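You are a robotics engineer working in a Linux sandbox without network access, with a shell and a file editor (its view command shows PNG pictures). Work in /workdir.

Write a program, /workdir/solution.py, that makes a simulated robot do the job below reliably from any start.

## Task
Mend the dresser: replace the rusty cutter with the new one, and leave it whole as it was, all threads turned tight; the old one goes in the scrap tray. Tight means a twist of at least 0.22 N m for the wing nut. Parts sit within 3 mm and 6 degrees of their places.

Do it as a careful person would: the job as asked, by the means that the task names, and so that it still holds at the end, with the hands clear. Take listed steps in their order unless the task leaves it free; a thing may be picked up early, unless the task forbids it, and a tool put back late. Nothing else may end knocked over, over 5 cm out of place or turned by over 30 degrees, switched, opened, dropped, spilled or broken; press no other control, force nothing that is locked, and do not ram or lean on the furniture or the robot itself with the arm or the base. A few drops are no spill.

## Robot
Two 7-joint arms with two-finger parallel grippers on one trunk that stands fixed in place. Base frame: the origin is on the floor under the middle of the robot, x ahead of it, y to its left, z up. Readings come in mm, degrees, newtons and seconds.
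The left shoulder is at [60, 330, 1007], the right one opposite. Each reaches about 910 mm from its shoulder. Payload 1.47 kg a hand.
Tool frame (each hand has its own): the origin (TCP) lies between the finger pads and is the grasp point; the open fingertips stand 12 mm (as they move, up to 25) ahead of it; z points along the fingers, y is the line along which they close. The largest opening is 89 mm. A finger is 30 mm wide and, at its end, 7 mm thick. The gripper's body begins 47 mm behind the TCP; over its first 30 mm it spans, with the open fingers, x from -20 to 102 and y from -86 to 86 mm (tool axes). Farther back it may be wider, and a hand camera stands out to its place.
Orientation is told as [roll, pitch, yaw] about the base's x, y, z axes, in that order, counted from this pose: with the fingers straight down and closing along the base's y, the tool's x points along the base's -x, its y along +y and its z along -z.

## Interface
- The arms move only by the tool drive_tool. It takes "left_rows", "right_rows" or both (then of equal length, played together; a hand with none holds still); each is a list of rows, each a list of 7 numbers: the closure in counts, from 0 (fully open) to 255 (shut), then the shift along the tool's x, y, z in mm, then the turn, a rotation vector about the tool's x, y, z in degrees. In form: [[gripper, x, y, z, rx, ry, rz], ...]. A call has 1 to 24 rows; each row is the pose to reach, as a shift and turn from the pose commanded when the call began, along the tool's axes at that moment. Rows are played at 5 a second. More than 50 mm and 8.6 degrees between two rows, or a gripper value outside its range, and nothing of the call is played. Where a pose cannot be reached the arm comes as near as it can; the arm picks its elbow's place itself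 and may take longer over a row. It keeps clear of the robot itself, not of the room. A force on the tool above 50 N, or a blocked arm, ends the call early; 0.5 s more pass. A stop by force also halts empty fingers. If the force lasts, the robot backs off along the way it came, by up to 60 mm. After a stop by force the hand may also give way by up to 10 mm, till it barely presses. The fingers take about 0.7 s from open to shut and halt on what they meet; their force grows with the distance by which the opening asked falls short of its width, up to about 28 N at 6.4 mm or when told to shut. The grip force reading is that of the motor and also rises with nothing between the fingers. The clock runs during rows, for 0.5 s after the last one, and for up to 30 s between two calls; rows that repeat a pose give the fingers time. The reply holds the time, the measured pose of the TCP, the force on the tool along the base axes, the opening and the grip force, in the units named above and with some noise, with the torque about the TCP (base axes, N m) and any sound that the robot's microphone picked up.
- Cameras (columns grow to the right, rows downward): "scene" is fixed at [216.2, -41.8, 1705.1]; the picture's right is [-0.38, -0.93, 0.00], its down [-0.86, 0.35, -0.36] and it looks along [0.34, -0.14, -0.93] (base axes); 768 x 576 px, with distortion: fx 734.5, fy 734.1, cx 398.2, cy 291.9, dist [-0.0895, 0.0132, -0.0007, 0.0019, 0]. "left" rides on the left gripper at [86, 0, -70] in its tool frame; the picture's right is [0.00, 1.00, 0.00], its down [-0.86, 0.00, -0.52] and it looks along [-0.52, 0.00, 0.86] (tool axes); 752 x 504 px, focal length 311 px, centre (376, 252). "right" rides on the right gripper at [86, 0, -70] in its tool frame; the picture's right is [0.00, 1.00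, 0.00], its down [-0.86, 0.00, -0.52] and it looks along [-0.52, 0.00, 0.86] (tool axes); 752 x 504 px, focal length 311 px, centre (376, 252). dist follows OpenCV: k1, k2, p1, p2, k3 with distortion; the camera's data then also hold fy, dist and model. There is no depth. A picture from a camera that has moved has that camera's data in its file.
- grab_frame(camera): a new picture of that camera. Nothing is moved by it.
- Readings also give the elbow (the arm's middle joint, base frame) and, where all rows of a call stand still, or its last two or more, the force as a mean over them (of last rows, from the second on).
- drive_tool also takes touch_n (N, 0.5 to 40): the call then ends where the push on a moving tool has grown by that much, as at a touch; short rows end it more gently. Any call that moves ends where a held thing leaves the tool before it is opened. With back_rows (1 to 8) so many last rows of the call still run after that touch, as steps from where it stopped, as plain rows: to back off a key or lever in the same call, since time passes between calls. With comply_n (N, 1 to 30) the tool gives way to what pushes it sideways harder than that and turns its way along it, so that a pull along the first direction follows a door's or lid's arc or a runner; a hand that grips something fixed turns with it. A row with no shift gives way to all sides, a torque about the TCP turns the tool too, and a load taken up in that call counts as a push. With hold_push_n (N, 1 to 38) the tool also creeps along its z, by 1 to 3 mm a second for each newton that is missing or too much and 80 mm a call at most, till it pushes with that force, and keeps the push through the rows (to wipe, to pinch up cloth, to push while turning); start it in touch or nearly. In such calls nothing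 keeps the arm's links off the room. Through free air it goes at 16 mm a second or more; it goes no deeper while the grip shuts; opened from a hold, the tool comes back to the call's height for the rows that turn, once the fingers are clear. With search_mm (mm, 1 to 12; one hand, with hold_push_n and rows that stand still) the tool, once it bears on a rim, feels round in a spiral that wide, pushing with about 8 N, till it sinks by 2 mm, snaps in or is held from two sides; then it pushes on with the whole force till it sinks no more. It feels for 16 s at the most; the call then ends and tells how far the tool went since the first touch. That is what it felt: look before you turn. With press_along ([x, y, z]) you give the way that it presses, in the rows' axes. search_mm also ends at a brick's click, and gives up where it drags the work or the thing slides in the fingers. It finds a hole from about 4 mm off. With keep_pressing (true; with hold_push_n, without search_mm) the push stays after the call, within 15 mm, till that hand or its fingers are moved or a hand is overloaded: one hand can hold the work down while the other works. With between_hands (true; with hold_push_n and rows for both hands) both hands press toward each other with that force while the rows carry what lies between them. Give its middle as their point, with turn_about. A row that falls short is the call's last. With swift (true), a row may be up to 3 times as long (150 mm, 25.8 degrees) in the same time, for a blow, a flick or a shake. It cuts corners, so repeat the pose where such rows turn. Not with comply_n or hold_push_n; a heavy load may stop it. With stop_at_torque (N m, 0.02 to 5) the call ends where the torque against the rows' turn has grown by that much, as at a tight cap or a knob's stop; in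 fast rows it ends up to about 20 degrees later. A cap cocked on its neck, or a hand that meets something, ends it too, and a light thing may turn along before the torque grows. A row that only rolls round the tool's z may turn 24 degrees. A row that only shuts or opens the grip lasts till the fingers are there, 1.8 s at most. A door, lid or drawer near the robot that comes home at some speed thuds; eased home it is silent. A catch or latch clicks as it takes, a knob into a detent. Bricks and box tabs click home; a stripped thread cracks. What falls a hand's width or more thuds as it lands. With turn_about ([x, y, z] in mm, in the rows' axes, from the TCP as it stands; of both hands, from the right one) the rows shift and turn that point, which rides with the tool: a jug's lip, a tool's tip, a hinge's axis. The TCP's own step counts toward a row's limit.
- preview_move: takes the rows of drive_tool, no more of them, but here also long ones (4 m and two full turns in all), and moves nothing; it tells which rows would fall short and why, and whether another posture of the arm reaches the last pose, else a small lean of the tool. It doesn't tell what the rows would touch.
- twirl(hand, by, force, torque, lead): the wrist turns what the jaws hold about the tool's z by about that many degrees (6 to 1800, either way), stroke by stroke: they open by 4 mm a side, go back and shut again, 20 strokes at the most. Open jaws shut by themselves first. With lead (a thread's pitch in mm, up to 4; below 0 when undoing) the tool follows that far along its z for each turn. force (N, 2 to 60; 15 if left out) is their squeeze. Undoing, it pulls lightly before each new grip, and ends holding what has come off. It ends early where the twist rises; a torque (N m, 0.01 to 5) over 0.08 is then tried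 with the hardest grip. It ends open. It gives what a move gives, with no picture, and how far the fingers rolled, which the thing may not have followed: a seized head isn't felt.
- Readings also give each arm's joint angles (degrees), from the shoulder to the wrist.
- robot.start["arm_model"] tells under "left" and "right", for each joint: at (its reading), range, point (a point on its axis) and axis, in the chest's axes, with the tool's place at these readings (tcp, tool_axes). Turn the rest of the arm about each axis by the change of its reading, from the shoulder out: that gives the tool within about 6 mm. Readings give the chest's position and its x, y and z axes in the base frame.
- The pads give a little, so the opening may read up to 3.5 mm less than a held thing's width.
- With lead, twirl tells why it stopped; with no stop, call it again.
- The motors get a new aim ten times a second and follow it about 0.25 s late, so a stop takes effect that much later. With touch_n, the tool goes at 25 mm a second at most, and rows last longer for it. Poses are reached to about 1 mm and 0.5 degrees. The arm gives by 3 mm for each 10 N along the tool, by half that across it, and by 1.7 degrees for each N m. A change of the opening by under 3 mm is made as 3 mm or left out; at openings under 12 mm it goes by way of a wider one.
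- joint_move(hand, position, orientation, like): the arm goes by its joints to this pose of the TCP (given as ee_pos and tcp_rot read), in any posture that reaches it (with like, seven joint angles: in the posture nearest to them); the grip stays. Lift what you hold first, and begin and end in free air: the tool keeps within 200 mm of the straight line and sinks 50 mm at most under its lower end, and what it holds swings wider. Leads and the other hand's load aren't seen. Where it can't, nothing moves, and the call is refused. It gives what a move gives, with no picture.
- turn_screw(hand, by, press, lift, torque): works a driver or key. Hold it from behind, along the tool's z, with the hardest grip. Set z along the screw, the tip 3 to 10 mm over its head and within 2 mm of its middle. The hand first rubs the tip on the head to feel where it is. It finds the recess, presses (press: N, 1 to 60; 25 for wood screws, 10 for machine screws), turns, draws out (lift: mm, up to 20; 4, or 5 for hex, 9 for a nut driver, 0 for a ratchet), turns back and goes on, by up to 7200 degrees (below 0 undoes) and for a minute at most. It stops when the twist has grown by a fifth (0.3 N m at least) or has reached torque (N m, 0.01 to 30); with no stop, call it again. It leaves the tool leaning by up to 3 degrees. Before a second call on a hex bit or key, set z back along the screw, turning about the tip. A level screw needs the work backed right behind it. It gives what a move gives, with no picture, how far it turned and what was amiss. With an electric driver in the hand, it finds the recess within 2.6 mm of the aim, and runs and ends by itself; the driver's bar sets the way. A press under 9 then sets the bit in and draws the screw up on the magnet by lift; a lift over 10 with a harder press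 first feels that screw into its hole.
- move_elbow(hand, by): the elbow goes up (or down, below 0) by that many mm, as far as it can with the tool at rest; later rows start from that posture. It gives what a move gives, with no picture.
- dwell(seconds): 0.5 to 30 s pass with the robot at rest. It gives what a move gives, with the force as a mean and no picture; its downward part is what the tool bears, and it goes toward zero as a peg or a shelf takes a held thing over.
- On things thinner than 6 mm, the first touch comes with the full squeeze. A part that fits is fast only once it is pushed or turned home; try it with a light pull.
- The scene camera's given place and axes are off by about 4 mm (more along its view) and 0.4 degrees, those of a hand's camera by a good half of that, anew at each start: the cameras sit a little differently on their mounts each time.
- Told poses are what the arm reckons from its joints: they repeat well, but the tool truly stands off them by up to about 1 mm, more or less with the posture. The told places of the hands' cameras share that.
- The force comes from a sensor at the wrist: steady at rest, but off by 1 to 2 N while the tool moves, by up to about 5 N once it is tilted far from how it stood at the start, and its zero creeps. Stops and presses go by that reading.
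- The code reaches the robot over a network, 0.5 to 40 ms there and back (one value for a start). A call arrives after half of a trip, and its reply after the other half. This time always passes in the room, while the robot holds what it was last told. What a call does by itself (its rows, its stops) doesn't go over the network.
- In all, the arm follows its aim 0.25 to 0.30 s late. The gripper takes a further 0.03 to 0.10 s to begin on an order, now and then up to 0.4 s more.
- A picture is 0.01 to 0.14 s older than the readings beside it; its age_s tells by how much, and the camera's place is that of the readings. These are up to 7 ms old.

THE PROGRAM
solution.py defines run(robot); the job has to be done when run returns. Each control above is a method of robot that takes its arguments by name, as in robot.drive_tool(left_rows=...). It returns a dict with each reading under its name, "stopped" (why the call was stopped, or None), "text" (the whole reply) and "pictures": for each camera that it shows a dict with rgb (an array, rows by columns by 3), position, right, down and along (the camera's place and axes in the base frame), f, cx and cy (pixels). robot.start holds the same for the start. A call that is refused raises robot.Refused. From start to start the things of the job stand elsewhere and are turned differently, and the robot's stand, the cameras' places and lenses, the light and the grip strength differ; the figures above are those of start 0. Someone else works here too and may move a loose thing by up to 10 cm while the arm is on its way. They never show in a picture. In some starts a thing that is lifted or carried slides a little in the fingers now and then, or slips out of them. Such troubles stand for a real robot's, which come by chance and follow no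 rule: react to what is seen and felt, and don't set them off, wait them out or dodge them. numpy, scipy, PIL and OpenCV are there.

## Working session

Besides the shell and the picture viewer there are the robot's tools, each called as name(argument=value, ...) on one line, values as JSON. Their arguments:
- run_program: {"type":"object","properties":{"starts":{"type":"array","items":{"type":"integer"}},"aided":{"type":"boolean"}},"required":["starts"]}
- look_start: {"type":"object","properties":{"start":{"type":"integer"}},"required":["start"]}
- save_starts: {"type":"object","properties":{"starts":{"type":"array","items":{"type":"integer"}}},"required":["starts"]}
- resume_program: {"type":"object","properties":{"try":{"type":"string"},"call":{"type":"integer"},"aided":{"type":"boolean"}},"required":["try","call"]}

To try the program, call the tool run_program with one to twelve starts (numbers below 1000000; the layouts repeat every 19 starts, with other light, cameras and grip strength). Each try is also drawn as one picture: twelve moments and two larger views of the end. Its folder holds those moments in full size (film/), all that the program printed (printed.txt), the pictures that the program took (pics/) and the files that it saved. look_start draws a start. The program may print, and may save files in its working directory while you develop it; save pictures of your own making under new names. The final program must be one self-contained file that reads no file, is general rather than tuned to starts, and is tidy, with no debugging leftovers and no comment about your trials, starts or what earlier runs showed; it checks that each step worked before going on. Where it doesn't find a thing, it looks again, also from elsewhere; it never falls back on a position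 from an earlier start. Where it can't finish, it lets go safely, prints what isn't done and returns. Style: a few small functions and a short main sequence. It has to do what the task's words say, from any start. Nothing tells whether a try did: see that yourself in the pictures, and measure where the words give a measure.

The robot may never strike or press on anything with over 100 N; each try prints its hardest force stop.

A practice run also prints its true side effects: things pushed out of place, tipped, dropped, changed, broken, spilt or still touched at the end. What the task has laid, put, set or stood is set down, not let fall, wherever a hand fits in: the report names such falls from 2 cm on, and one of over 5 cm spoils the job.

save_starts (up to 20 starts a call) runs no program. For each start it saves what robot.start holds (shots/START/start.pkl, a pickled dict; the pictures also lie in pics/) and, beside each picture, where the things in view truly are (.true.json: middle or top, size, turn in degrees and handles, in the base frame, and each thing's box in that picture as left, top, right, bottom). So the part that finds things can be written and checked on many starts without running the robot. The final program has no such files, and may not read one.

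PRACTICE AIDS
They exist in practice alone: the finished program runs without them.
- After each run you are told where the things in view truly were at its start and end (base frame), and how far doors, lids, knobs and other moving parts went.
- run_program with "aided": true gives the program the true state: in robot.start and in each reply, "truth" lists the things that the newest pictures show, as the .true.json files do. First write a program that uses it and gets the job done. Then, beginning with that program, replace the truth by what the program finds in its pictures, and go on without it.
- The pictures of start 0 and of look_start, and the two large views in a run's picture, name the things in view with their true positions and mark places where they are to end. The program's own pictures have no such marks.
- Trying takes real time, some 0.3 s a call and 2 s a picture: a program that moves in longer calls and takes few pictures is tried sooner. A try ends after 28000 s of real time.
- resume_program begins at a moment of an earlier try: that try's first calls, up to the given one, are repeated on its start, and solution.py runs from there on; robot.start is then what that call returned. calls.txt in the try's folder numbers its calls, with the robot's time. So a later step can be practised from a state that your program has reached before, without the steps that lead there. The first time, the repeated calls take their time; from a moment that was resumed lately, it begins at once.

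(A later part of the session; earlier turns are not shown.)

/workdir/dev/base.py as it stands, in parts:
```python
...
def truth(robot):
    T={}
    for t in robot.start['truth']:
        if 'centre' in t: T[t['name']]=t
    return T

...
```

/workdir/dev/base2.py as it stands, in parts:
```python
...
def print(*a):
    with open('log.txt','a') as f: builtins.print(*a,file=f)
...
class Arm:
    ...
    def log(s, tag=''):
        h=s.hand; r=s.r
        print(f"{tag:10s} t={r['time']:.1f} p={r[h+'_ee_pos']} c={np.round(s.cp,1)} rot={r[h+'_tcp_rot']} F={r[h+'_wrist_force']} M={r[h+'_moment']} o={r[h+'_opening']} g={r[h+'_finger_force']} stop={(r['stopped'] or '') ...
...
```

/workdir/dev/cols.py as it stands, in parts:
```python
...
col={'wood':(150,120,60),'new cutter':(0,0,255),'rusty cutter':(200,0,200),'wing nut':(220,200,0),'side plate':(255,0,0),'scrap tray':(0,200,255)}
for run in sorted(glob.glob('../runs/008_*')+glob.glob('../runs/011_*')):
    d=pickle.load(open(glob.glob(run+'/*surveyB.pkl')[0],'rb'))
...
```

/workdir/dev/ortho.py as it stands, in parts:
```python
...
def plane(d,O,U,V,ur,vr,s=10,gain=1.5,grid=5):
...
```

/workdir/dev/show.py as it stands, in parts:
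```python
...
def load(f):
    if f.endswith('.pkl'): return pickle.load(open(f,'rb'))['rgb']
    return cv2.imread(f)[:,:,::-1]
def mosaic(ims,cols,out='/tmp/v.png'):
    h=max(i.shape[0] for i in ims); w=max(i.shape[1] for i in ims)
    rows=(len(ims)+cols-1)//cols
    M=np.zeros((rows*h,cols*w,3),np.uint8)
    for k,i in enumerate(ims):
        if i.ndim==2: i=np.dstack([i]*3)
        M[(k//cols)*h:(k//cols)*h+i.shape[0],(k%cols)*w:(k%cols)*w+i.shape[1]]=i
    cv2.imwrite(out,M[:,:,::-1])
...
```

```bash
cd /workdir; cat dev/show.py dev/ortho.py dev/kin.py; ls runs/011_start5 runs/008_start1; nproc; free -g; python3 -c "import cv2,scipy,numpy;print(cv2.__version__,scipy.__version__,numpy.__version__)"
```

```text
import sys,pickle,numpy as np,cv2
def load(f):
    if f.endswith('.pkl'): return pickle.load(open(f,'rb'))['rgb']
    return cv2.imread(f)[:,:,::-1]
def mosaic(ims,cols,out='/tmp/v.png'):
    h=max(i.shape[0] for i in ims); w=max(i.shape[1] for i in ims)
    rows=(len(ims)+cols-1)//cols
    M=np.zeros((rows*h,cols*w,3),np.uint8)
    for k,i in enumerate(ims):
        if i.ndim==2: i=np.dstack([i]*3)
        M[(k//cols)*h:(k//cols)*h+i.shape[0],(k%cols)*w:(k%cols)*w+i.shape[1]]=i
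    cv2.imwrite(out,M[:,:,::-1])
if __name__=='__main__':
    cols=int(sys.argv[1]); sc=float(sys.argv[2]); crop=eval(sys.argv[3])
    ims=[]
    for f in sys.argv[4:]:
        im=load(f)
        if crop: im=im[crop[1]:crop[3],crop[0]:crop[2]]
        im=cv2.resize(np.ascontiguousarray(im),None,fx=sc,fy=sc,interpolation=cv2.INTER_CUBIC if sc>1 else cv2.INTER_AREA)
        cv2.putText(im,f.split('/')[-1],(4,14),0,0.5,(0,255,0),1)
        ims.append(im)
    mosaic(ims,cols)
import pickle,sys,numpy as np,cv2
def proj(d,P):
    q=(P-d['position'])@np.array([d['right'],d['down'],d['along']]).T
    return q[...,:2]/q[...,2:]*d['f']+[d['cx'],d['cy']]
def plane(d,O,U,V,ur,vr,s=10,gain=1.5,grid=5):
    u=np.arange(ur[0],ur[1],1/s); v=np.arange(vr[0],vr[1],1/s)
    P=np.array(O,float)+u[None,:,None]*np.array(U)+v[:,None,None]*np.array(V)
    uv=(proj(d,P)-0.5).astype(np.float32)
    im=cv2.remap(d['rgb'],uv[...,0],uv[...,1],cv2.INTER_CUBIC)
    im=(255*np.clip(im/255.*gain,0,1)**0.8).astype(np.uint8)
    for a in range(int(np.ceil(ur[0]/grid))*grid,int(ur[1]),grid):
        for b in range(int(np.ceil(vr[0]/grid))*grid,int(vr[1]),grid):
            cv2.circle(im,(int((a-ur[0])*s),int((b-vr[0])*s)),2 if a%10 or b%10 else 3,(0,255,0) if a and b else (0,255,255),-1)
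    return im
import pickle,numpy as np
from scipy.spatial.transform import Rotation as Rot
from scipy.optimize import least_squares
np.set_printoptions(suppress=True,linewidth=200)
M=pickle.load(open('../shots/0/start.pkl','rb'))['arm_model']['right']
R0=np.diag([-1.,1,-1]); C=np.array([0,0,1007.])
def fk(q):
    R=np.eye(3); t=np.zeros(3); pts=[]
    for a,p,ax,qq in zip(M['at'],M['point'],M['axis'],q):
        p=np.array(p); pts.append(R@p+t+C)
        Ri=Rot.from_rotvec(np.array(ax)/np.linalg.norm(ax)*(qq-a),degrees=True).as_matrix()
        t=R@(p-Ri@p)+t; R=R@Ri
    return R@np.array(M['tcp'])+t+C, R@np.array(M['tool_axes']).T, pts
def down(y): return Rot.from_euler('z',y,degrees=True).as_matrix()@R0
def ik(p,R,like):
    def f(q):
        a,b,_=fk(q); return np.r_[a-p,5*Rot.from_matrix(b@R.T).as_rotvec(degrees=True),0.02*(q-like)]
    return least_squares(f,np.array(like,float)).x
def side(q):
    p,_,pts=fk(q); d=(p-pts[0])[:2]; d/=np.linalg.norm(d); e=pts[3]-pts[0]; return d[0]*e[1]-d[1]*e[0]
if __name__=='__main__':
    for P in [(345,-265,800),(370,-100,1050),(400,0,800),(510,-148,880),(510,-248,880),(450,-380,800),(620,-370,800),(710,-148,880),(750,-250,800),(560,0,800)]:
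        for yaw in (30,330):
            like=np.array([-70,-38,80,120,40,65,160-yaw]); q=ik(np.array(P),down(yaw),like)
            print(P,yaw,np.round(q),np.round(fk(q)[2][3]),round(side(q)))
    for i in (0,2,10,11):
        s=pickle.load(open(f'../shots/{i}/start.pkl','rb')); p=np.array(s['right_ee_pos']); q0=np.array(s['right_joint angles'])
        p1=np.array([p[0],max(p[1],-280),p[2]]); q0=ik(p1,down(0),q0)
        q1=ik(np.array([400,-200,1080]),down(270),np.array([-70,-38,80,120,40,65,-110]))
        print(i,[ (np.round(fk(q0+(q1-q0)*f)[0]).astype(int).tolist()) for f in np.linspace(0,1,6)])
runs/008_start1:
01_surveyA.pkl
02_head0.pkl
03_head90.pkl
04_head180.pkl
05_head270.pkl
06_surveyB.pkl
07_surveyC.pkl
08_nut_held.pkl
09_nut_held.pkl
10_nut_set.pkl
11_plate_on.pkl
12_plate_held.pkl
13_plate_held.pkl
14_plate_held.pkl
15_plate_set.pkl
16_old_on.pkl
17_old_held.pkl
18_old_held.pkl
19_old_held.pkl
20_old_set.pkl
21_bare.pkl
22_new_over.pkl
23_new_near.pkl
24_new_held.pkl
25_new_held.pkl
26_new_held.pkl
27_new_aim.pkl
28_new_fit.pkl
29_new_done.pkl
30_plate_over.pkl
31_plate_near.pkl
32_plate_held.pkl
33_plate_held.pkl
34_plate_held.pkl
35_plate_aim.pkl
36_plate_fit.pkl
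37_plate_done.pkl
38_nut_over.pkl
39_nut_near.pkl
40_nut_held.pkl
41_nut_held.pkl
42_nut_held.pkl
43_nut_aim.pkl
44_nut_fit.pkl
45_tight.pkl
46_end.pkl
calls.txt
film
film.png
pics
printed.txt
solution.py

runs/011_start5:
01_surveyA.pkl
02_head0.pkl
03_head90.pkl
04_head180.pkl
05_head270.pkl
06_surveyB.pkl
07_surveyC.pkl
08_nut_held.pkl
09_nut_held.pkl
10_nut_set.pkl
11_plate_on.pkl
12_plate_held.pkl
13_plate_held.pkl
14_plate_held.pkl
15_plate_set.pkl
16_old_on.pkl
17_old_held.pkl
18_old_held.pkl
19_old_held.pkl
20_old_set.pkl
21_bare.pkl
22_new_over.pkl
23_new_near.pkl
24_new_held.pkl
25_new_held.pkl
26_new_held.pkl
27_new_aim.pkl
28_new_fit.pkl
29_new_done.pkl
30_plate_over.pkl
31_plate_near.pkl
32_plate_held.pkl
33_plate_held.pkl
34_plate_held.pkl
35_plate_aim.pkl
36_plate_fit.pkl
37_plate_done.pkl
38_nut_over.pkl
39_nut_near.pkl
40_nut_held.pkl
41_nut_held.pkl
42_nut_held.pkl
43_nut_aim.pkl
44_nut_fit.pkl
45_tight.pkl
46_end.pkl
calls.txt
film
film.png
log.txt
pics
printed.txt
solution.py
2
               total        used        free      shared  buff/cache   available
Mem:               3           0           3           0           0           3
Swap:              0           0           0
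4.12.0 1.16.1 2.3.5
```

```bash
cd /workdir/dev; R=../runs/011_start5; python3 show.py 2 1 None $R/01_surveyA.pkl $R/02_head0.pkl $R/03_head90.pkl $R/05_head270.pkl $R/06_surveyB.pkl $R/21_bare.pkl
```

```text
(no output)
```

View /tmp/v.png

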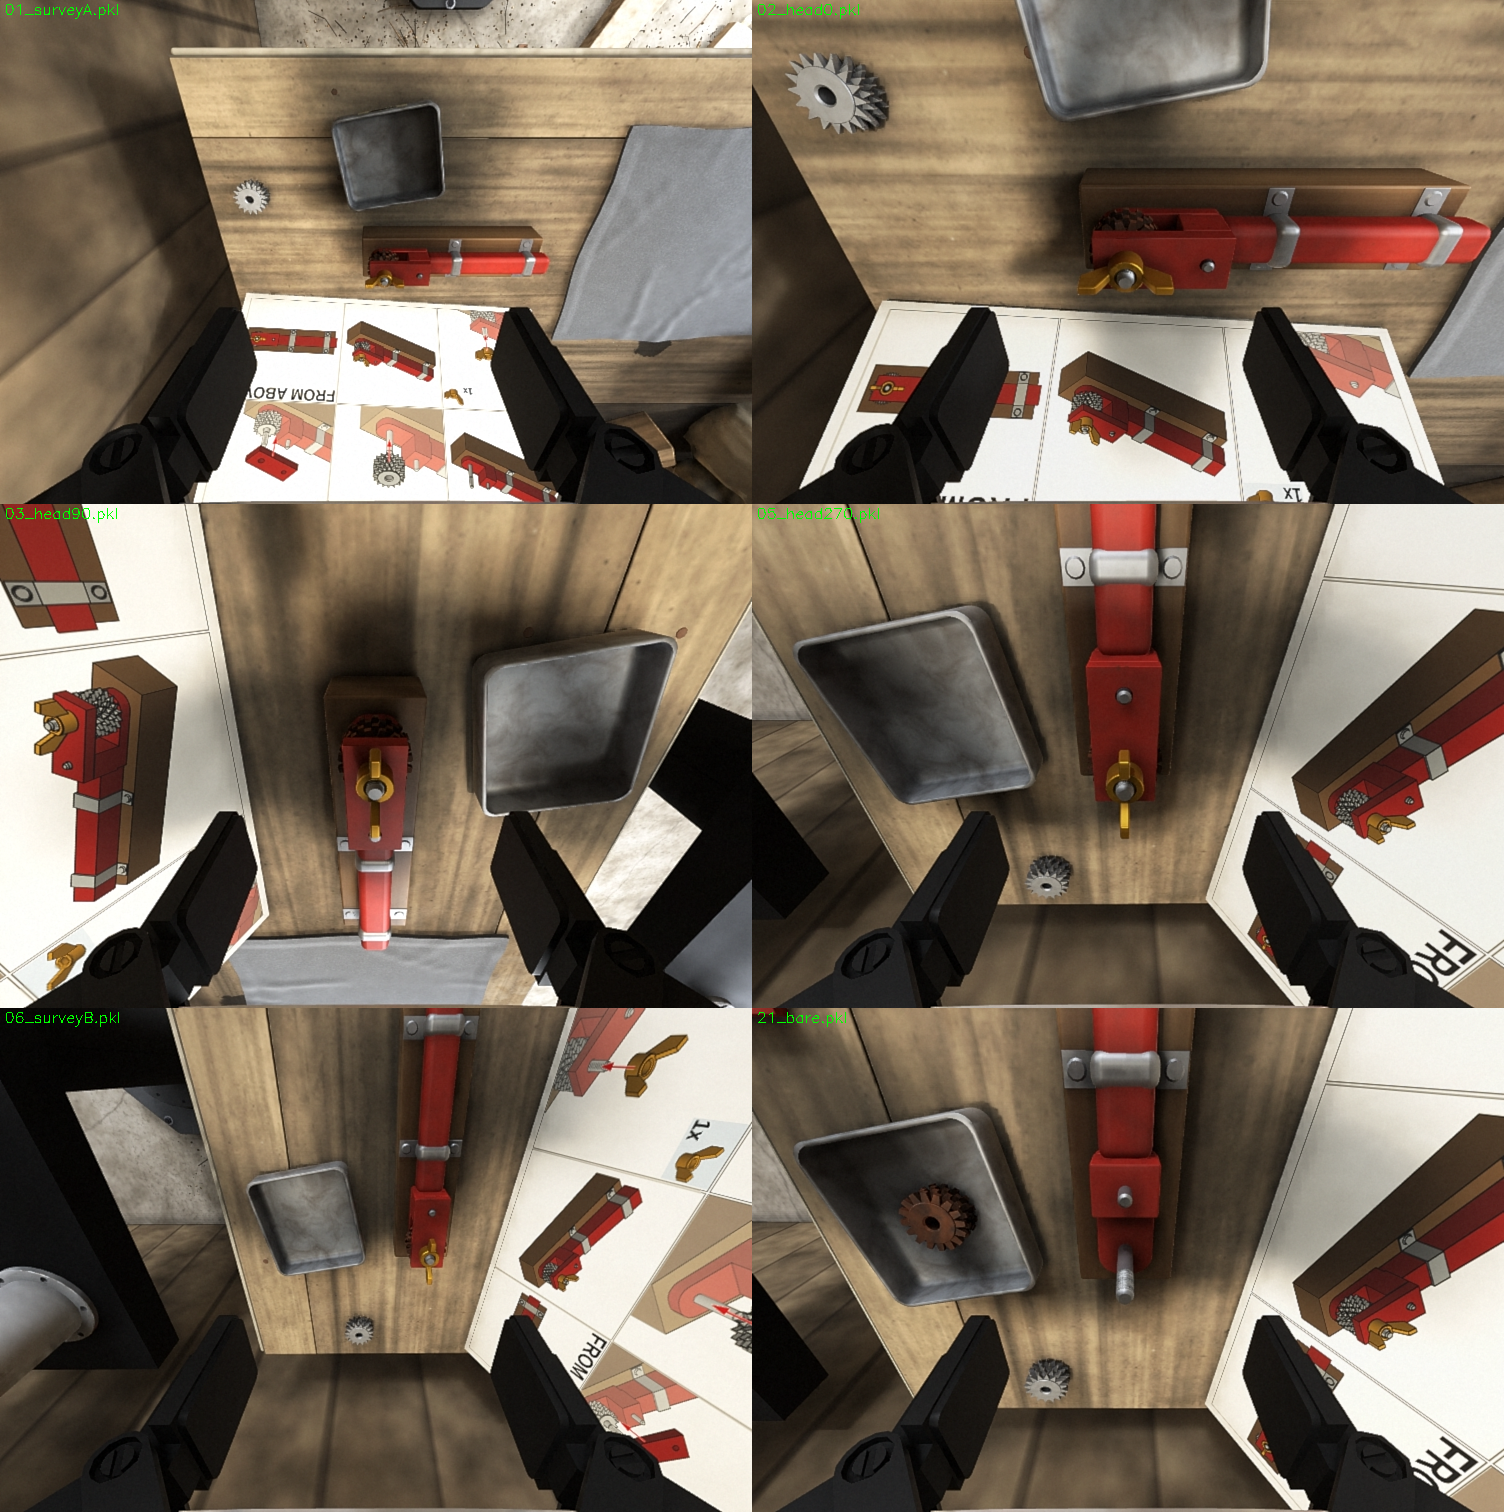

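```bash
cd /workdir/dev; R=../runs/011_start5; python3 show.py 3 1.2 "(170,60,590,504)" $R/22_new_over.pkl $R/23_new_near.pkl $R/27_new_aim.pkl $R/30_plate_over.pkl $R/31_plate_near.pkl $R/35_plate_aim.pkl $R/38_nut_over.pkl $R/39_nut_near.pkl $R/43_nut_aim.pkl
```

```text
(no output)
```

View /tmp/v.png

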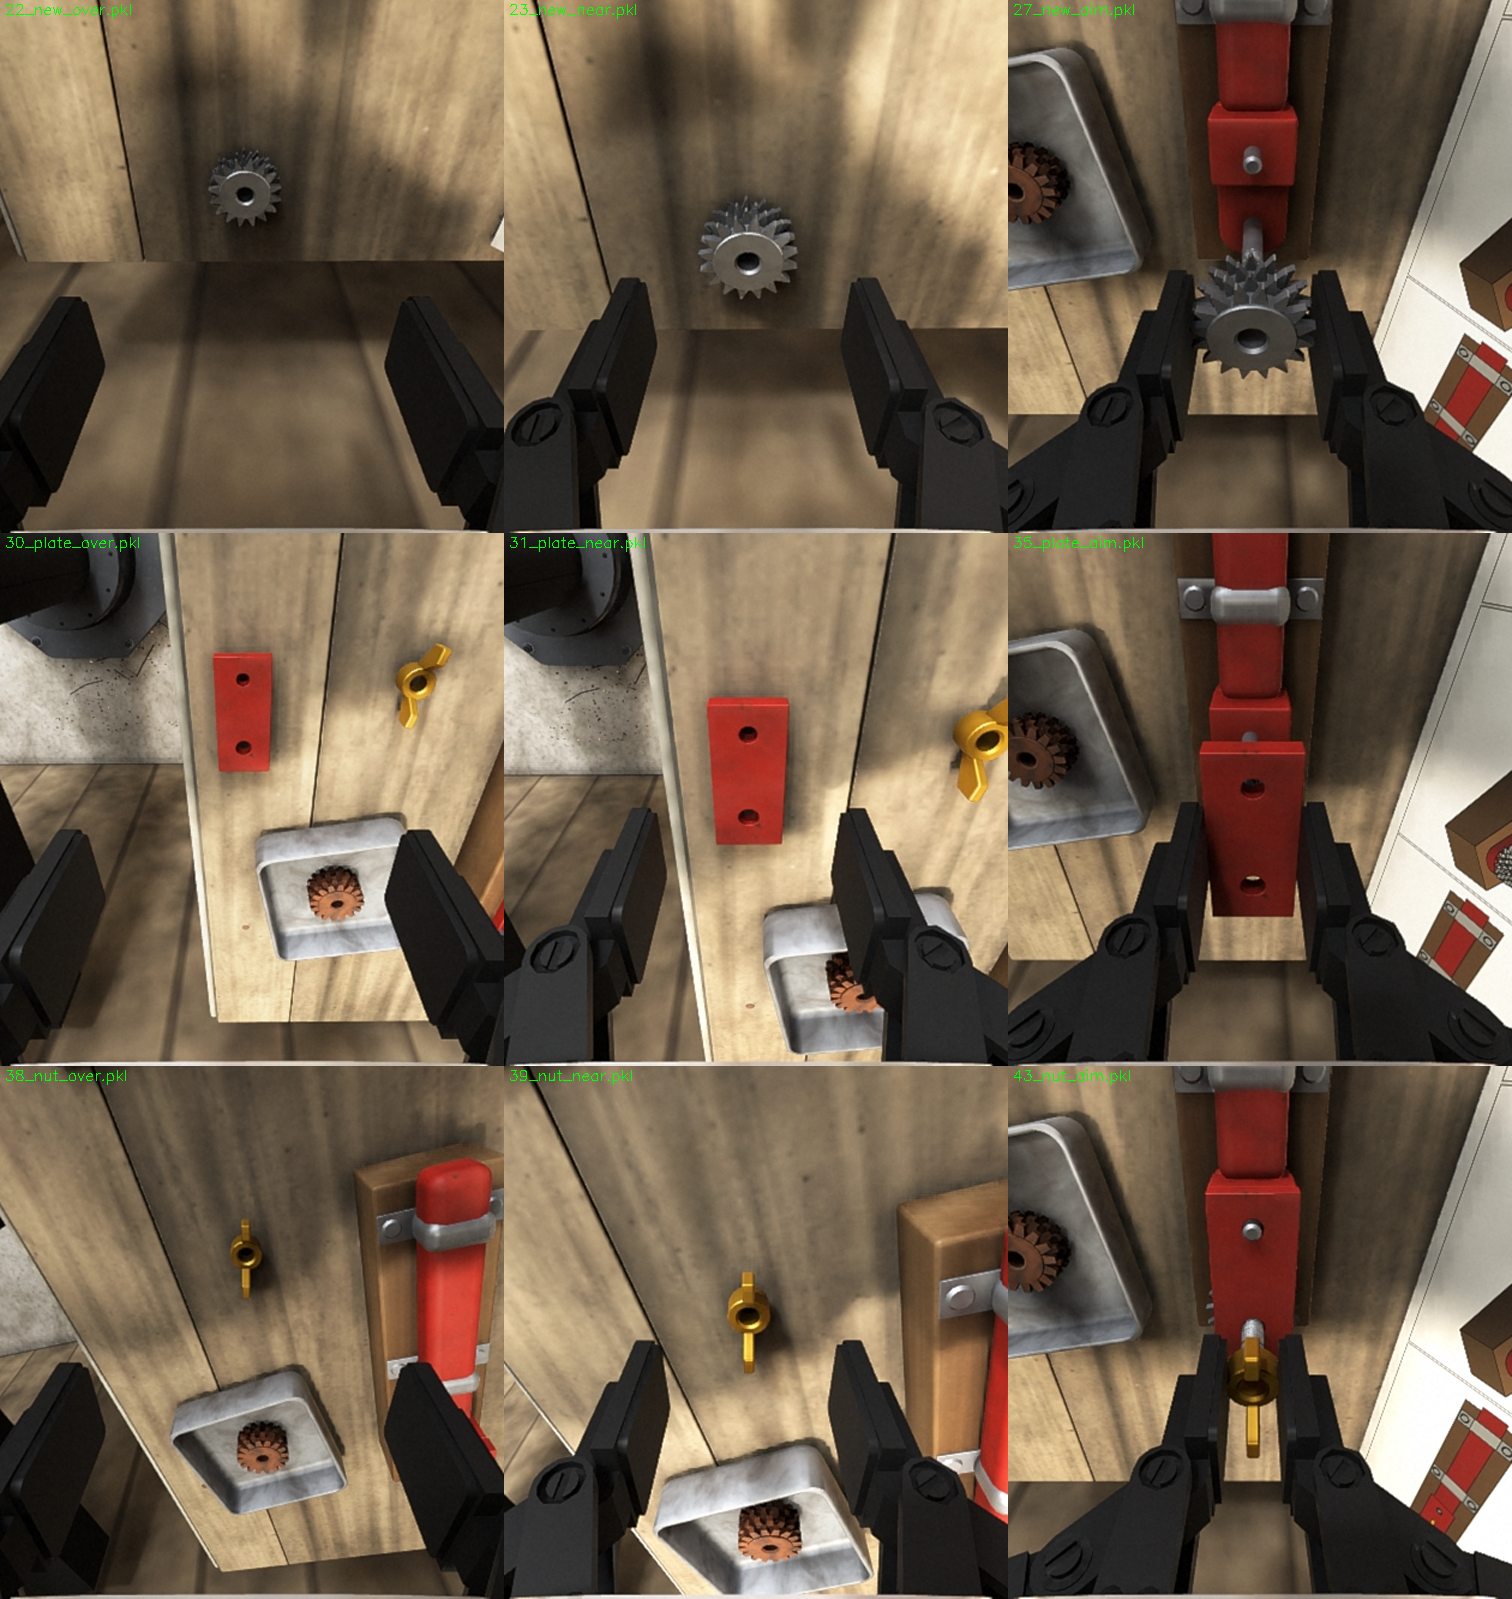

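```bash
cd /workdir/dev; cat > t1.py <<'E'
import pickle,numpy as np,cv2,json,glob
from ortho import *; from show import mosaic
R='../runs/011_start5/'
def L(n): return pickle.load(open(R+n+'.pkl','rb'))
d=L('27_new_aim')
for t in d['truth']: print(t)
im=cv2.resize(d['rgb'][240:400,296:456],None,fx=5,fy=5,interpolation=cv2.INTER_CUBIC); im=(255*(im/255.)**.6).astype(np.uint8)
d2=L('02_head0'); T={t['name']:t for t in d2['truth'] if 'centre' in t}
im2=cv2.resize(d2['rgb'][30:150,20:150],None,fx=6,fy=6,interpolation=cv2.INTER_CUBIC)
d3=L('03_head90'); T={t['name']:t for t in d3['truth'] if 'centre' in t}; t=T['scrap tray']; a=np.radians(t['yaw'])
im3=plane(d3,[*t['centre'][:2],788],[np.cos(a),np.sin(a),0],[np.sin(a),-np.cos(a),0],(-65,65),(-60,60),s=6,gain=1.1)
d4=L('22_new_over'); T={t['name']:t for t in d4['truth'] if 'centre' in t}; t=T['new cutter']; a=np.radians(t['yaw'])
d4=L('23_new_near')
im4=plane(d4,[*t['centre'][:2],780],[np.cos(a),np.sin(a),0],[np.sin(a),-np.cos(a),0],(-25,25),(-25,25),s=14,gain=1.3)
mosaic([im,im2,im3,im4],2)
m=pickle.load(open('../shots/0/start.pkl','rb'))['arm_model']['right']; print(m['range'])
E
python3 t1.py
```

```text
{'name': 'new cutter', 'centre': [560.0, -198.0, 861.0], 'size': [38.0, 38.0, 20.0], 'yaw': 25.0, 'tilt': 1, 'foot_top_z': [851.0, 871.0]}
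{'name': 'side plate', 'centre': [380.0, -57.0, 764.0], 'size': [68.0, 30.0, 8.0], 'yaw': -90.0, 'tilt': 0, 'foot_top_z': [760.0, 768.0]}
{'name': 'wing nut', 'centre': [470.0, -37.0, 770.0], 'size': [42.0, 17.0, 21.0], 'yaw': 76.0, 'tilt': 0, 'foot_top_z': [760.0, 781.0]}
{'name': 'rusty cutter', 'centre': [444.0, -192.0, 774.0], 'size': [38.0, 38.0, 20.0], 'yaw': -80.0, 'tilt': 0, 'foot_top_z': [764.0, 784.0]}
{'name': 'scrap tray', 'top': [444.0, -192.0, 764.0], 'size': [104.0, 94.0], 'yaw': -80.0}
{'name': 'scrap tray', 'centre': [444.0, -192.0, 774.0], 'size': [110.0, 100.0, 28.0], 'yaw': -80.0, 'tilt': 0, 'foot_top_z': [760.0, 788.0]}
{'name': 'leaflet', 'centre': [750.0, -192.0, 893.0], 'size': [420.0, 193.0, 265.0], 'yaw': -94.0, 'tilt': 0, 'foot_top_z': [760.0, 1025.0]}
{'name': 'microfibre cloth', 'centre': [571.0, 229.0, 763.0], 'corners': [[735.0, 75.0, 763.0], [720.0, 398.0, 765.0], [397.0, 390.0, 763.0], [412.0, 66.0, 764.0]], 'top_z': 766.0, 'own_corners': [[397.0, 390.0, 763.0], [412.0, 66.0, 764.0], [735.0, 75.0, 763.0], [720.0, 398.0, 765.0]], 'lies_open': 1.0}
[[-175.0, 175.0], [-116.0, 118.0], [-175.0, 175.0], [-3.0, 181.0], [-175.0, 175.0], [-95.0, 178.0], [-175.0, 175.0]]
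```

View /tmp/v.png

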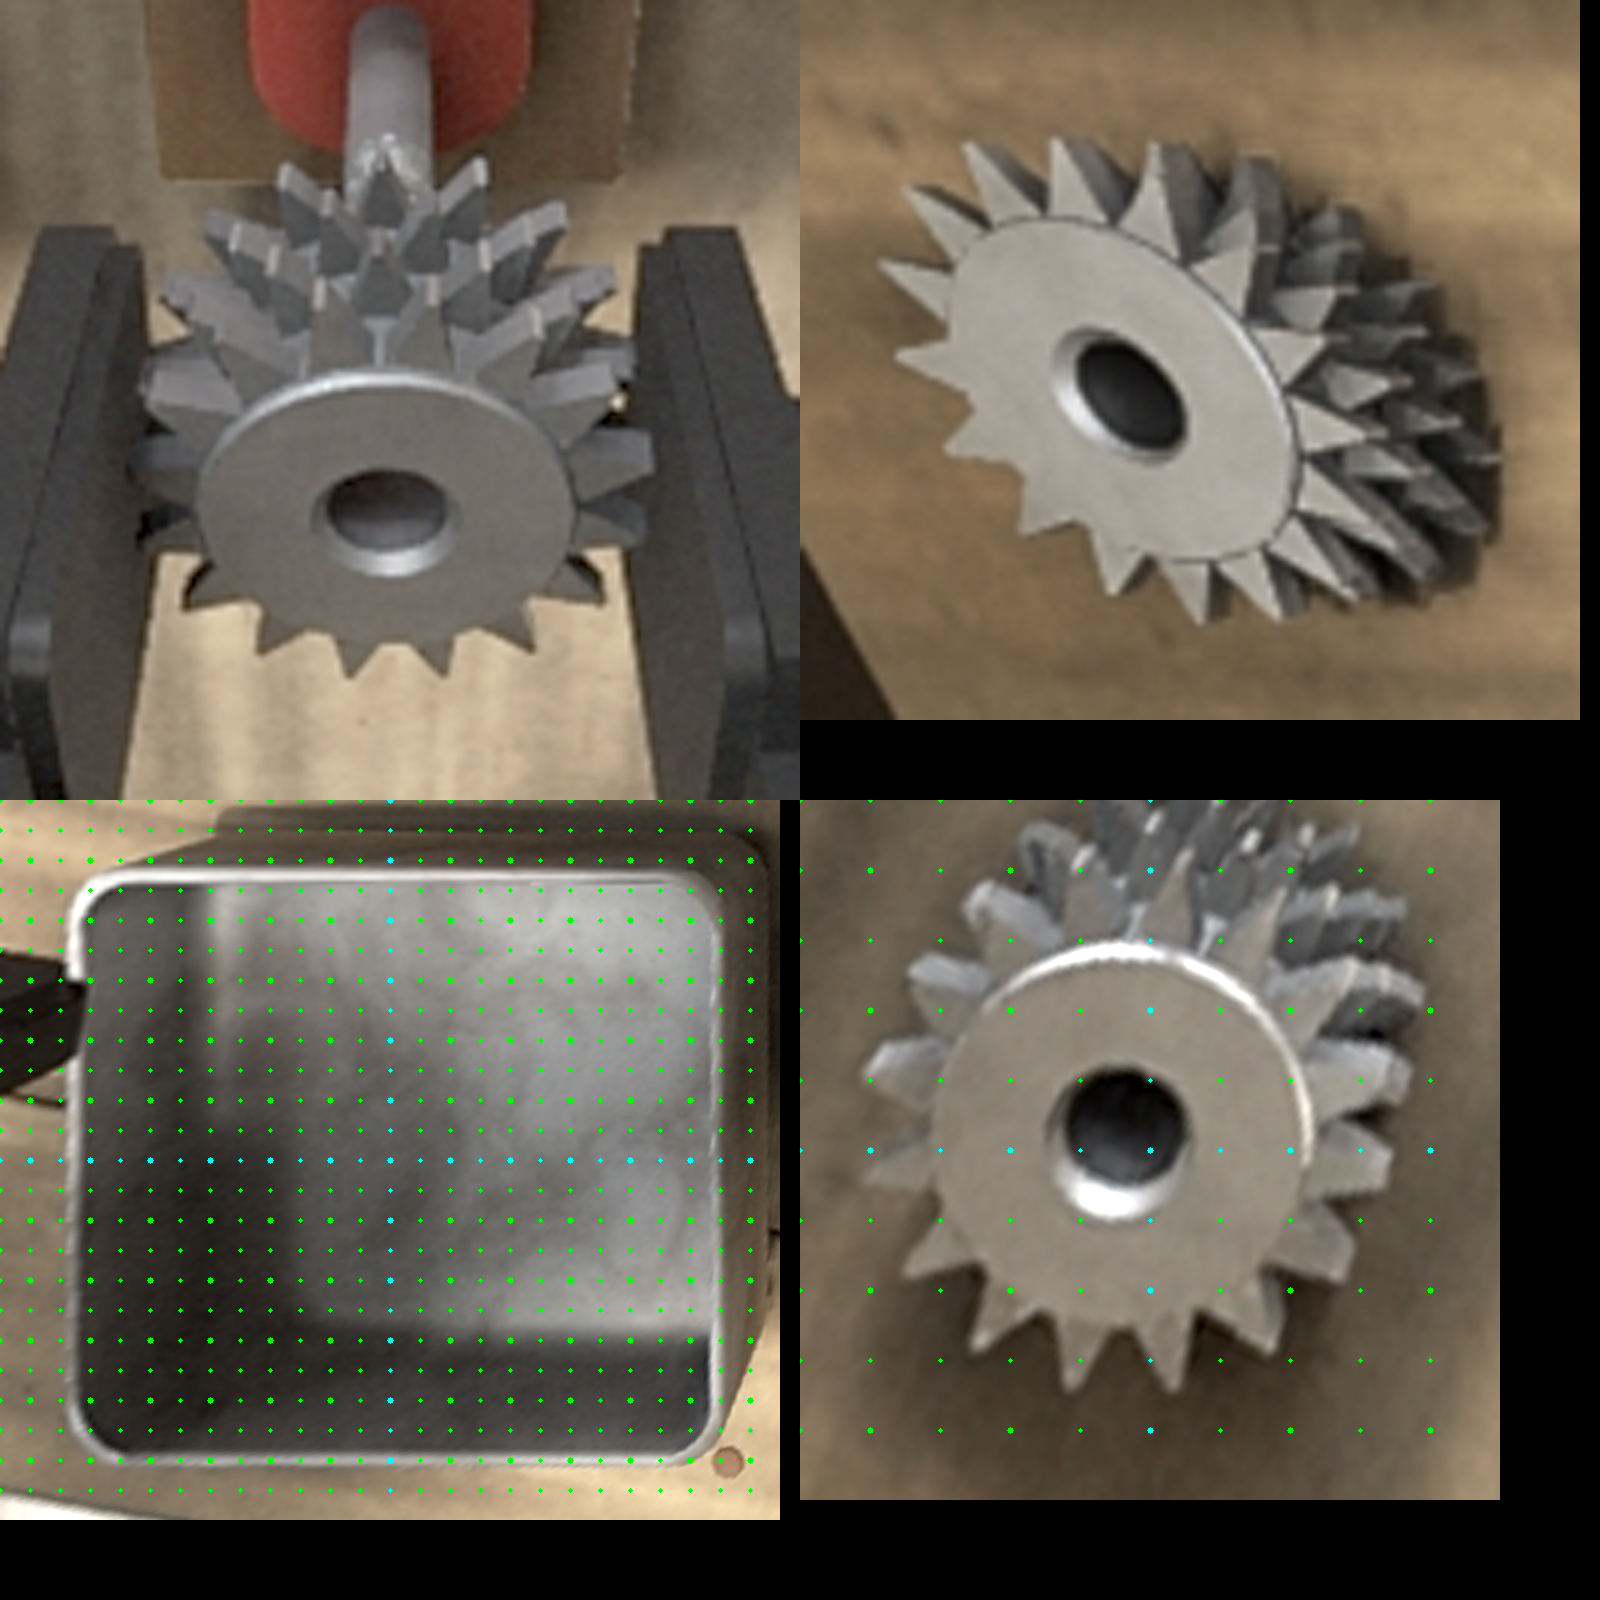

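```bash
cd /workdir/dev; cat > vis.py <<'E'
import cv2
import numpy as np
from scipy.spatial import ConvexHull
from scipy.spatial.transform import Rotation

inv, norm = np.linalg.inv, np.linalg.norm


def frame(at=(0, 0, 0), yaw=0., pitch=0., roll=0.):
    pose = np.eye(4)
    pose[:3, :3] = Rotation.from_euler("xyz", [roll, pitch, yaw], degrees=True).as_matrix()
    pose[:3, 3] = at
    return pose


def step(six):
    pose = frame(six[:3])
    pose[:3, :3] = Rotation.from_rotvec(six[3:], degrees=True).as_matrix()
    return pose


def put(pose, points):
    return np.asarray(points) @ pose[:3, :3].T + pose[:3, 3]


def yaw_of(pose):
    return np.degrees(np.arctan2(pose[1, 0], pose[0, 0]))


class Solid:
    """A convex body: its corners, its faces and points along its edges."""

    def __init__(self, corners, spacing=1.5):
        self.corners = np.array(corners, float)
        hull = ConvexHull(self.corners)
        self.faces = np.unique(hull.equations.round(6), axis=0)
        edges = [np.zeros((0, 12))]
        for i, k in np.ndindex(hull.neighbors.shape):
            j = hull.neighbors[i, k]
            sides = hull.equations[[i, j], :3]
            if spacing and i < j and sides[0] @ sides[1] < .9999:
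                a, b = self.corners[np.delete(hull.simplices[i], k)]
                count = round(norm(b - a) / spacing)
                edges += [np.r_[a + (b - a) * (n + .5) / count, (b - a) / norm(b - a), sides.ravel()][None]
                          for n in range(count)]
        self.edges = np.vstack(edges).reshape(-1, 4, 3)

    def hides(self, eye, points):
        start = self.faces @ np.r_[eye, 1] + .15
        slope = (points - eye) @ self.faces[:, :3].T
        cut = -start / np.where(abs(slope) < 1e-9, 1e-9, slope)
        return np.where(slope < 0, cut, 0).max(1) < np.where(slope >= 0, cut, 1).min(1).clip(max=1)

    def distance(self, points):
        return (points @ self.faces[:, :3].T + self.faces[:, 3]).max(-1)


def prism(outline, low, high, **how):
    return Solid([(x, y, z) for x, y in outline for z in (low, high)], **how)


def circle(radius, x=0., y=0., count=20):
    return [(x + radius * np.cos(a), y + radius * np.sin(a)) for a in np.arange(count) * 2 * np.pi / count]


def oblong(x0, x1, half, corner=0.):
    return [p for x in (x0 + corner, x1 - corner) for y in (corner - half, half - corner)
            for p in circle(corner, x, y)]


def ring(radius, z, x=0.):
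    return prism(circle(radius, x, count=12), z - .02, z + .02)


def tooth(angle, low, high):
    return prism(put(frame(yaw=angle), [(13, -2.4, 0), (13, 2.4, 0), (19.4, 0, 0)])[:, :2], low, high, spacing=2.5)


def wing(side):
    return Solid([(side * r, y, z) for r, z in ((8, 2), (21, 12), (21, 20), (14, 21), (8, 10)) for y in (-2.2, 2.2)])


NUT = [prism(circle(8.5), 0, 10), wing(1), wing(-1), ring(4.6, 10)]
PLATE = [prism(oblong(-34, 34, 15), 0, 8), ring(4.6, 8, 18), ring(3.6, 8, -22.5)]
CUTTER = [prism(circle(13.3), 0, 20), ring(4.7, 20), prism(circle(17), 1, 16.5, spacing=0)] + \
    [tooth(a * 22.5, 17, 19.3) for a in range(16)]
TRAY = [prism(oblong(-55, 55, 50, 10), 0, 28, spacing=3), prism(oblong(-52.5, 52.5, 47.5, 8), 27.98, 28.02, spacing=3)]
BODY = [prism(oblong(-52, -29, 15), -28, -8), prism(oblong(-52, 16, 15, 8), -36, -28, spacing=0),
        prism(oblong(-200, -52, 12), -36, -13, spacing=0), prism(oblong(-195, 25, 24), -72, -36, spacing=0),
        prism(circle(4, count=12), -28, 15), prism(circle(3, -40.5, count=10), -8, 3)]


def reach(opening):
    return np.interp(opening, [0, 11, 22, 33, 44, 67, 89], [24.5, 25.1, 25.3, 24.9, 23.8, 19.7, 12.3])


def fingers(opening):
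    tip, half = reach(opening), opening / 2 + 1
    links = [[(half, tip), (half + 7, tip), (half, tip - 42), (half + 15, tip - 22), (half + 18, tip - 42)],
             [(half + 2, tip - 40), (half + 22, tip - 30), (15, -60), (86, -50)]]
    return [Solid([(x, side * y, z) for y, z in link for x in (-16, 16)], spacing=0) for link in links for side in (-1, 1)]


class View:
    """A picture of the hand's camera, with the place it was taken from."""

    def __init__(self, picture, tool, opening, mount):
        self.told = np.eye(4)
        self.told[:3] = np.array([picture[k] for k in ("right", "down", "along", "position")], float).T
        self.tool, self.mount, self.fingers = tool, mount, fingers(opening)
        self.lens = np.array([[picture["f"], 0, picture["cx"] - .5],
                              [0, picture.get("fy", picture["f"]), picture["cy"] - .5], [0, 0, 1]])
        rgb = np.asarray(picture["rgb"])
        self.rgb = rgb
        if np.any(picture.get("dist")):
            rgb = cv2.undistort(rgb, self.lens, np.array(picture["dist"], float))
        rgb = cv2.GaussianBlur(rgb.astype(np.float32), (0, 0), .6)
        self.light = rgb.mean(2)
        self.tint = np.log((rgb[..., [0, 2]] + 4) / (rgb[..., [1]] + 4))
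        layers = np.dstack([np.log(self.light + 15), cv2.GaussianBlur(self.tint, (0, 0), .6)])
        dx, dy = (cv2.Scharr(layers, -1, *order) / 32 for order in ((1, 0), (0, 1)))
        self.edges = np.dstack([(dx * dx - dy * dy).sum(2), (2 * dx * dy).sum(2)])
        self.sharp = (dx * dx + dy * dy).sum(2)
        self.lines = self.edges / (self.sharp + .04 ** 2)[..., None]

    @property
    def camera(self):
        return self.told @ step(self.mount)

    def pixels(self, points):
        rays = put(inv(self.camera), points) @ self.lens.T
        return rays[..., :2] / rays[..., 2:].clip(min=1)

    def on_level(self, pixel, z):
        camera = self.camera
        ray = camera[:3, :3] @ inv(self.lens) @ np.r_[pixel, 1]
        return camera[:3, 3] + ray * (z - camera[2, 3]) / min(ray[2], -1e-3)

    def outline(self, solids, pose, others=()):
        """Points on the edges that this view shows of a thing, their pixels and their normals there."""
        eye = self.camera[:3, 3]
        local = put(inv(pose), eye)
        edges = np.concatenate([solid.edges for solid in solids])
        front = (edges[:, 2:] * (local - edges[:, :1])).sum(2) > 0
        sharp = (edges[:, 2] * edges[:, 3]).sum(1) < .5
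        edges = edges[(front[:, 0] != front[:, 1]) | (front[:, 0] & sharp)]
        points = put(pose, edges[:, 0])
        pixels = self.pixels(points)
        along = self.pixels(put(pose, edges[:, 0] + .1 * edges[:, 1])) - pixels
        keep = np.all((pixels > 4) & (pixels < np.array(self.light.shape[::-1]) - 8), 1)
        for group, place in [(solids, pose), (self.fingers, self.tool), *others]:
            back = inv(place)
            for solid in group:
                keep[keep] = ~solid.hides(put(back, eye), put(back, points[keep]))
        normals = along[:, ::-1] * [1, -1] / (norm(along, axis=1)[:, None] + 1e-9)
        return points[keep], pixels[keep], normals[keep]


def sample(image, pixels):
    pixels = np.asarray(pixels, np.float32)
    flat = cv2.remap(image, pixels.reshape(-1, pixels.shape[-2], 2), None, cv2.INTER_LINEAR)
    return flat.reshape(pixels.shape[:-1] + image.shape[2:])


def doubled(normals):
    return np.c_[normals[:, 0] ** 2 - normals[:, 1] ** 2, 2 * normals[:, 0] * normals[:, 1]]


def fit(solids, pose, views, give, axes=np.eye(4), others=(), mount_give=None, blur=2.5):
    """Shift and turn a thing till its edges lie on those in the views; give is the leeway along the axes."""
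    pivot = axes.copy()
    pivot[:3, 3] = put(pose, solids[0].corners.mean(0))
    give = np.r_[give, np.zeros(6) if mount_give is None else mount_give] + 1e-6
    x, mount = np.zeros(12), views[0].mount.copy()
    now = pose
    for width in np.r_[np.geomspace(blur, .9, 8), .9, .9]:
        matrix, vector, support = np.diag(give ** -2.), -x * give ** -2., []
        offsets = np.linspace(-2.5, 2.5, 21) * width
        for view in views:
            points, pixels, normals = view.outline(solids, now, others)
            if len(points) < 8:
                continue
            across = pixels[:, None] + offsets[:, None] * normals[:, None]
            edge = (sample(view.edges, across) * doubled(normals)[:, None]).sum(2).clip(min=0)
            pull = edge ** 1.5 * np.exp(-(offsets / width) ** 2) + 1e-12
            shift = pull @ offsets / pull.sum(1)
            strength = pull.max(1) ** (2 / 3)
            weight = strength / (strength + .05 ** 2) / (1 + (shift / width * 2) ** 2) / width ** 2
            slope = np.stack([((view.pixels(points + d) - pixels) * normals).sum(1) for d in np.eye(3) * .1], 1) * 10
            rows = np.hstack([sign * lever @ place[:3, :3] for sign, place in ((1, pivot), (-1, view.camera))
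                              for lever in (slope, np.radians(np.cross(points - place[:3, 3], slope)))])
            matrix += rows.T * weight @ rows
            vector += rows.T @ (weight * shift)
            support.append((sample(view.lines, pixels) * doubled(normals)).sum(1).mean())
        x += np.linalg.solve(matrix, vector)
        now = pivot @ step(x[:6]) @ inv(pivot) @ pose
        views[0].mount[:] = mount + x[6:]
    return now, np.mean(support or [0])


def moved(solids, pose):
    out=[]
    for s in solids:
        out.append(Solid(put(pose, s.corners), spacing=1.5 if len(s.edges) else 0))
    return out
HEAD = moved(PLATE, frame((-18,0,-8)))+moved(NUT,frame())+BODY+[prism(circle(17),-28,-8,spacing=0)]
E
cat > ds.py <<'E'
import pickle,glob,numpy as np,cv2,time
from vis import *
from show import mosaic
np.set_printoptions(suppress=True,linewidth=200,precision=2)
RUNS={int(r.split('start')[1]):r for r in glob.glob('../runs/008_*')+glob.glob('../runs/011_*')}
def load(f,mount):
    d=pickle.load(open(f,'rb')); T=np.eye(4); T[:3,:3]=d['R']; T[:3,3]=d['p']
    v=View(d,T,d['opening'],mount); v.truth={t['name']:t for t in d['truth'] or [] if 'centre' in t}; v.name=f.split('runs/')[1]; v.opening=d['opening']; return v
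def get(s,tag,mount): return [load(f,mount) for f in sorted(glob.glob(f'{RUNS[s]}/*_{tag}.pkl'))]
def draw(v,solids,pose,size=400,pad=12,others=(),text=''):
    px=v.pixels(put(pose,np.vstack([s.corners for s in solids[:3]]))); c=(px.max(0)+px.min(0))/2; h=(px.max(0)-px.min(0)).max()/2+pad; k=size/2/h
    M=np.array([[k,0,size/2-k*c[0]],[0,k,size/2-k*c[1]]]); im=cv2.warpAffine(v.rgb,M,(size,size),flags=cv2.INTER_CUBIC); im=(255*(im/255.)**.7).astype(np.uint8)
    for p in v.outline(solids,pose,others)[1]: cv2.circle(im,tuple(np.round((M@np.r_[p,1])*8).astype(int)),8,(0,255,0),-1,cv2.LINE_AA,3)
    cv2.putText(im,text or v.name,(3,12),0,.42,(0,255,255),1); return im
E
cat > t2.py <<'E'
from ds import *
ims=[]; cal={}
for s in sorted(RUNS):
    m=np.zeros(6); V=[get(s,f'head{y}',m)[0] for y in (0,90,180,270)]
    c=np.array(V[1].truth['side plate']['centre']); S=np.r_[c[:2]-[0,18],832]
    out=[]
    for idx in ([0,1,2,3],[1,3],[0,1,3]):
        m[:]=0; t=time.time()
        W=[V[i] for i in idx]
        P,q=fit(HEAD,frame(S,-90),W,[20,20,0,0,0,10],mount_give=[2.5,2.5,3.5,.25,.25,.25],blur=8)
        P,q=fit(HEAD,P,W,[20,20,0,0,0,10],mount_give=[2.5,2.5,3.5,.25,.25,.25])
        print(s,idx,P[:3,3]-S,round(yaw_of(P)+90,2),round(q,2),m,round(time.time()-t,1))
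        if len(idx)==4:
            cal[s]=m.copy()
            if s in(1,5,13): ims+=[draw(v,HEAD,P,pad=25) for v in V]
mosaic(ims,4); pickle.dump(cal,open('cal.pkl','wb'))
E
python3 t2.py
```

```text
0 [0, 1, 2, 3] [0.57 1.55 0.  ] 0.02 0.72 [ 0.35 -2.89  2.3  -0.48 -0.16 -0.18] 0.7
0 [1, 3] [0.56 1.51 0.  ] -0.14 0.74 [-0.05 -2.64  2.77 -0.38  0.06  0.04] 0.4
0 [0, 1, 3] [0.58 1.71 0.  ] -0.03 0.73 [-0.31 -2.73  2.46 -0.4   0.15  0.05] 0.6
1 [0, 1, 2, 3] [1.21 0.03 0.  ] 0.12 0.7 [-1.37 -1.78  3.84 -0.79  0.26  0.28] 0.9
1 [1, 3] [ 1.38 -0.16  0.  ] 0.43 0.74 [-0.77 -1.34  4.57 -0.6  -0.01  0.  ] 0.4
1 [0, 1, 3] [ 1.33 -0.06  0.  ] 0.31 0.72 [-1.76 -1.26  4.02 -0.65  0.41  0.32] 0.6
2 [0, 1, 2, 3] [-0.76  1.08  0.  ] 0.12 0.69 [ 0.87 -1.6  -1.37 -0.7   0.1   0.02] 0.7
2 [1, 3] [-0.67  1.01  0.  ] 0.22 0.72 [ 1.2  -1.25 -0.53 -0.59 -0.05 -0.06] 0.3
2 [0, 1, 3] [-0.67  1.03  0.  ] 0.18 0.71 [ 0.28 -0.93 -1.25 -0.47  0.33  0.18] 0.4
3 [0, 1, 2, 3] [0.66 1.03 0.  ] -0.36 0.73 [ 2.87 -1.13  2.76 -0.59 -0.01 -0.1 ] 0.5
3 [1, 3] [0.61 1.27 0.  ] -0.38 0.76 [ 2.77 -0.55  3.47 -0.4   0.02 -0.03] 0.3
3 [0, 1, 3] [0.65 1.05 0.  ] -0.35 0.75 [ 2.04 -0.5   2.94 -0.31  0.34  0.12] 0.5
4 [0, 1, 2, 3] [-0.57 -0.05  0.  ] -0.3 0.71 [-0.44 -1.11  1.03 -0.49  0.4   0.23] 0.8
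4 [1, 3] [-0.47  0.1   0.  ] -0.04 0.74 [ 0.33 -1.51  1.61 -0.51  0.02  0.01] 0.4
4 [0, 1, 3] [-0.52 -0.27  0.  ] -0.16 0.71 [-0.85 -0.66  1.15 -0.34  0.53  0.33] 0.6
5 [0, 1, 2, 3] [-1.47 -0.8   0.  ] 0.03 0.69 [ 0.68 -2.11  0.99 -0.84  0.06  0.02] 0.9
5 [1, 3] [-1.36 -0.85  0.  ] 0.05 0.74 [ 0.86 -1.73  1.65 -0.72  0.01 -0.01] 0.4
5 [0, 1, 3] [-1.36 -0.74  0.  ] 0.09 0.72 [-0.05 -1.73  1.23 -0.74  0.37  0.22] 0.7
6 [0, 1, 2, 3] [ 0.76 -0.62  0.  ] 0.01 0.69 [-1.43 -3.09  3.63 -0.86  0.02 -0.03] 0.9
6 [1, 3] [ 0.83 -0.52  0.  ] 0.04 0.73 [-1.32 -2.44  4.34 -0.55 -0.03  0.01] 0.4
6 [0, 1, 3] [ 0.78 -0.59  0.  ] 0.06 0.71 [-2.42 -2.45  4.   -0.61  0.44  0.24] 0.4
7 [0, 1, 2, 3] [ 0.71 -1.9   0.  ] 0.16 0.7 [ 0.86 -1.73 -1.7  -0.69 -0.17 -0.11] 0.6
7 [1, 3] [ 0.64 -1.88  0.  ] 0.06 0.75 [ 0.78 -1.22 -0.   -0.56 -0.13 -0.09] 0.3
7 [0, 1, 3] [ 0.71 -1.84  0.  ] 0.09 0.71 [-0.07 -1.12 -1.11 -0.45  0.21  0.14] 0.4
8 [0, 1, 2, 3] [-2.11  0.29  0.  ] -0.06 0.72 [ 0.95  0.09 -3.   -0.62  0.16  0.06] 0.6
8 [1, 3] [-2.07  0.41  0.  ] -0.08 0.75 [ 1.05  0.74 -2.28 -0.44  0.12  0.06] 0.3
8 [0, 1, 3] [-2.04  0.33  0.  ] -0.06 0.74 [ 0.25  0.75 -2.73 -0.41  0.45  0.26] 0.4
9 [0, 1, 2, 3] [ 1.17 -0.38  0.  ] 0.01 0.67 [-1.95 -1.15 -0.23 -0.51 -0.28 -0.08] 0.8
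9 [1, 3] [1.1 0.1 0. ] 0.08 0.73 [-2.65 -0.58  0.57 -0.43 -0.    0.05] 0.4
9 [0, 1, 3] [ 1.15 -0.33  0.  ] -0.01 0.69 [-2.99 -0.46  0.27 -0.22  0.16  0.19] 0.6
10 [0, 1, 2, 3] [ 0.65 -1.47  0.  ] 0.12 0.7 [-0.05 -2.06 -1.88 -0.27  0.19  0.13] 0.9
10 [1, 3] [ 0.73 -1.61  0.  ] 0.18 0.68 [-0.17 -1.8  -2.13 -0.16  0.19  0.12] 0.5
10 [0, 1, 3] [ 0.66 -1.46  0.  ] 0.15 0.7 [-0.15 -1.79 -1.9  -0.17  0.24  0.16] 0.7
11 [0, 1, 2, 3] [-2.04 -0.16  0.  ] 0.12 0.67 [-3.58 -0.8  -6.01 -0.37  0.36  0.35] 0.9
11 [1, 3] [-1.81  0.02  0.  ] 0.25 0.66 [-3.77 -0.43 -5.93 -0.35  0.41  0.32] 0.5
11 [0, 1, 3] [-1.99 -0.28  0.  ] 0.15 0.67 [-3.81 -0.6  -6.1  -0.3   0.4   0.39] 0.6
12 [0, 1, 2, 3] [ 0.86 -0.51  0.  ] 0.12 0.71 [-0.63 -0.73  1.68 -0.93  0.01  0.04] 0.8
12 [1, 3] [ 0.98 -0.56  0.  ] 0.14 0.74 [-0.61 -0.29  2.23 -0.75  0.01  0.02] 0.4
12 [0, 1, 3] [ 0.94 -0.49  0.  ] 0.12 0.73 [-1.11  0.05  2.07 -0.68  0.22  0.17] 0.5
13 [0, 1, 2, 3] [-0.84  0.5   0.  ] -0.1 0.7 [-2.09 -3.79 -0.43 -0.81 -0.09  0.01] 0.8
13 [1, 3] [-0.82  0.36  0.  ] 0.03 0.75 [-2.18 -3.33  0.32 -0.59 -0.06  0.  ] 0.3
13 [0, 1, 3] [-0.83  0.44  0.  ] 0.02 0.72 [-2.97 -3.25 -0.18 -0.58  0.26  0.2 ] 0.4
```

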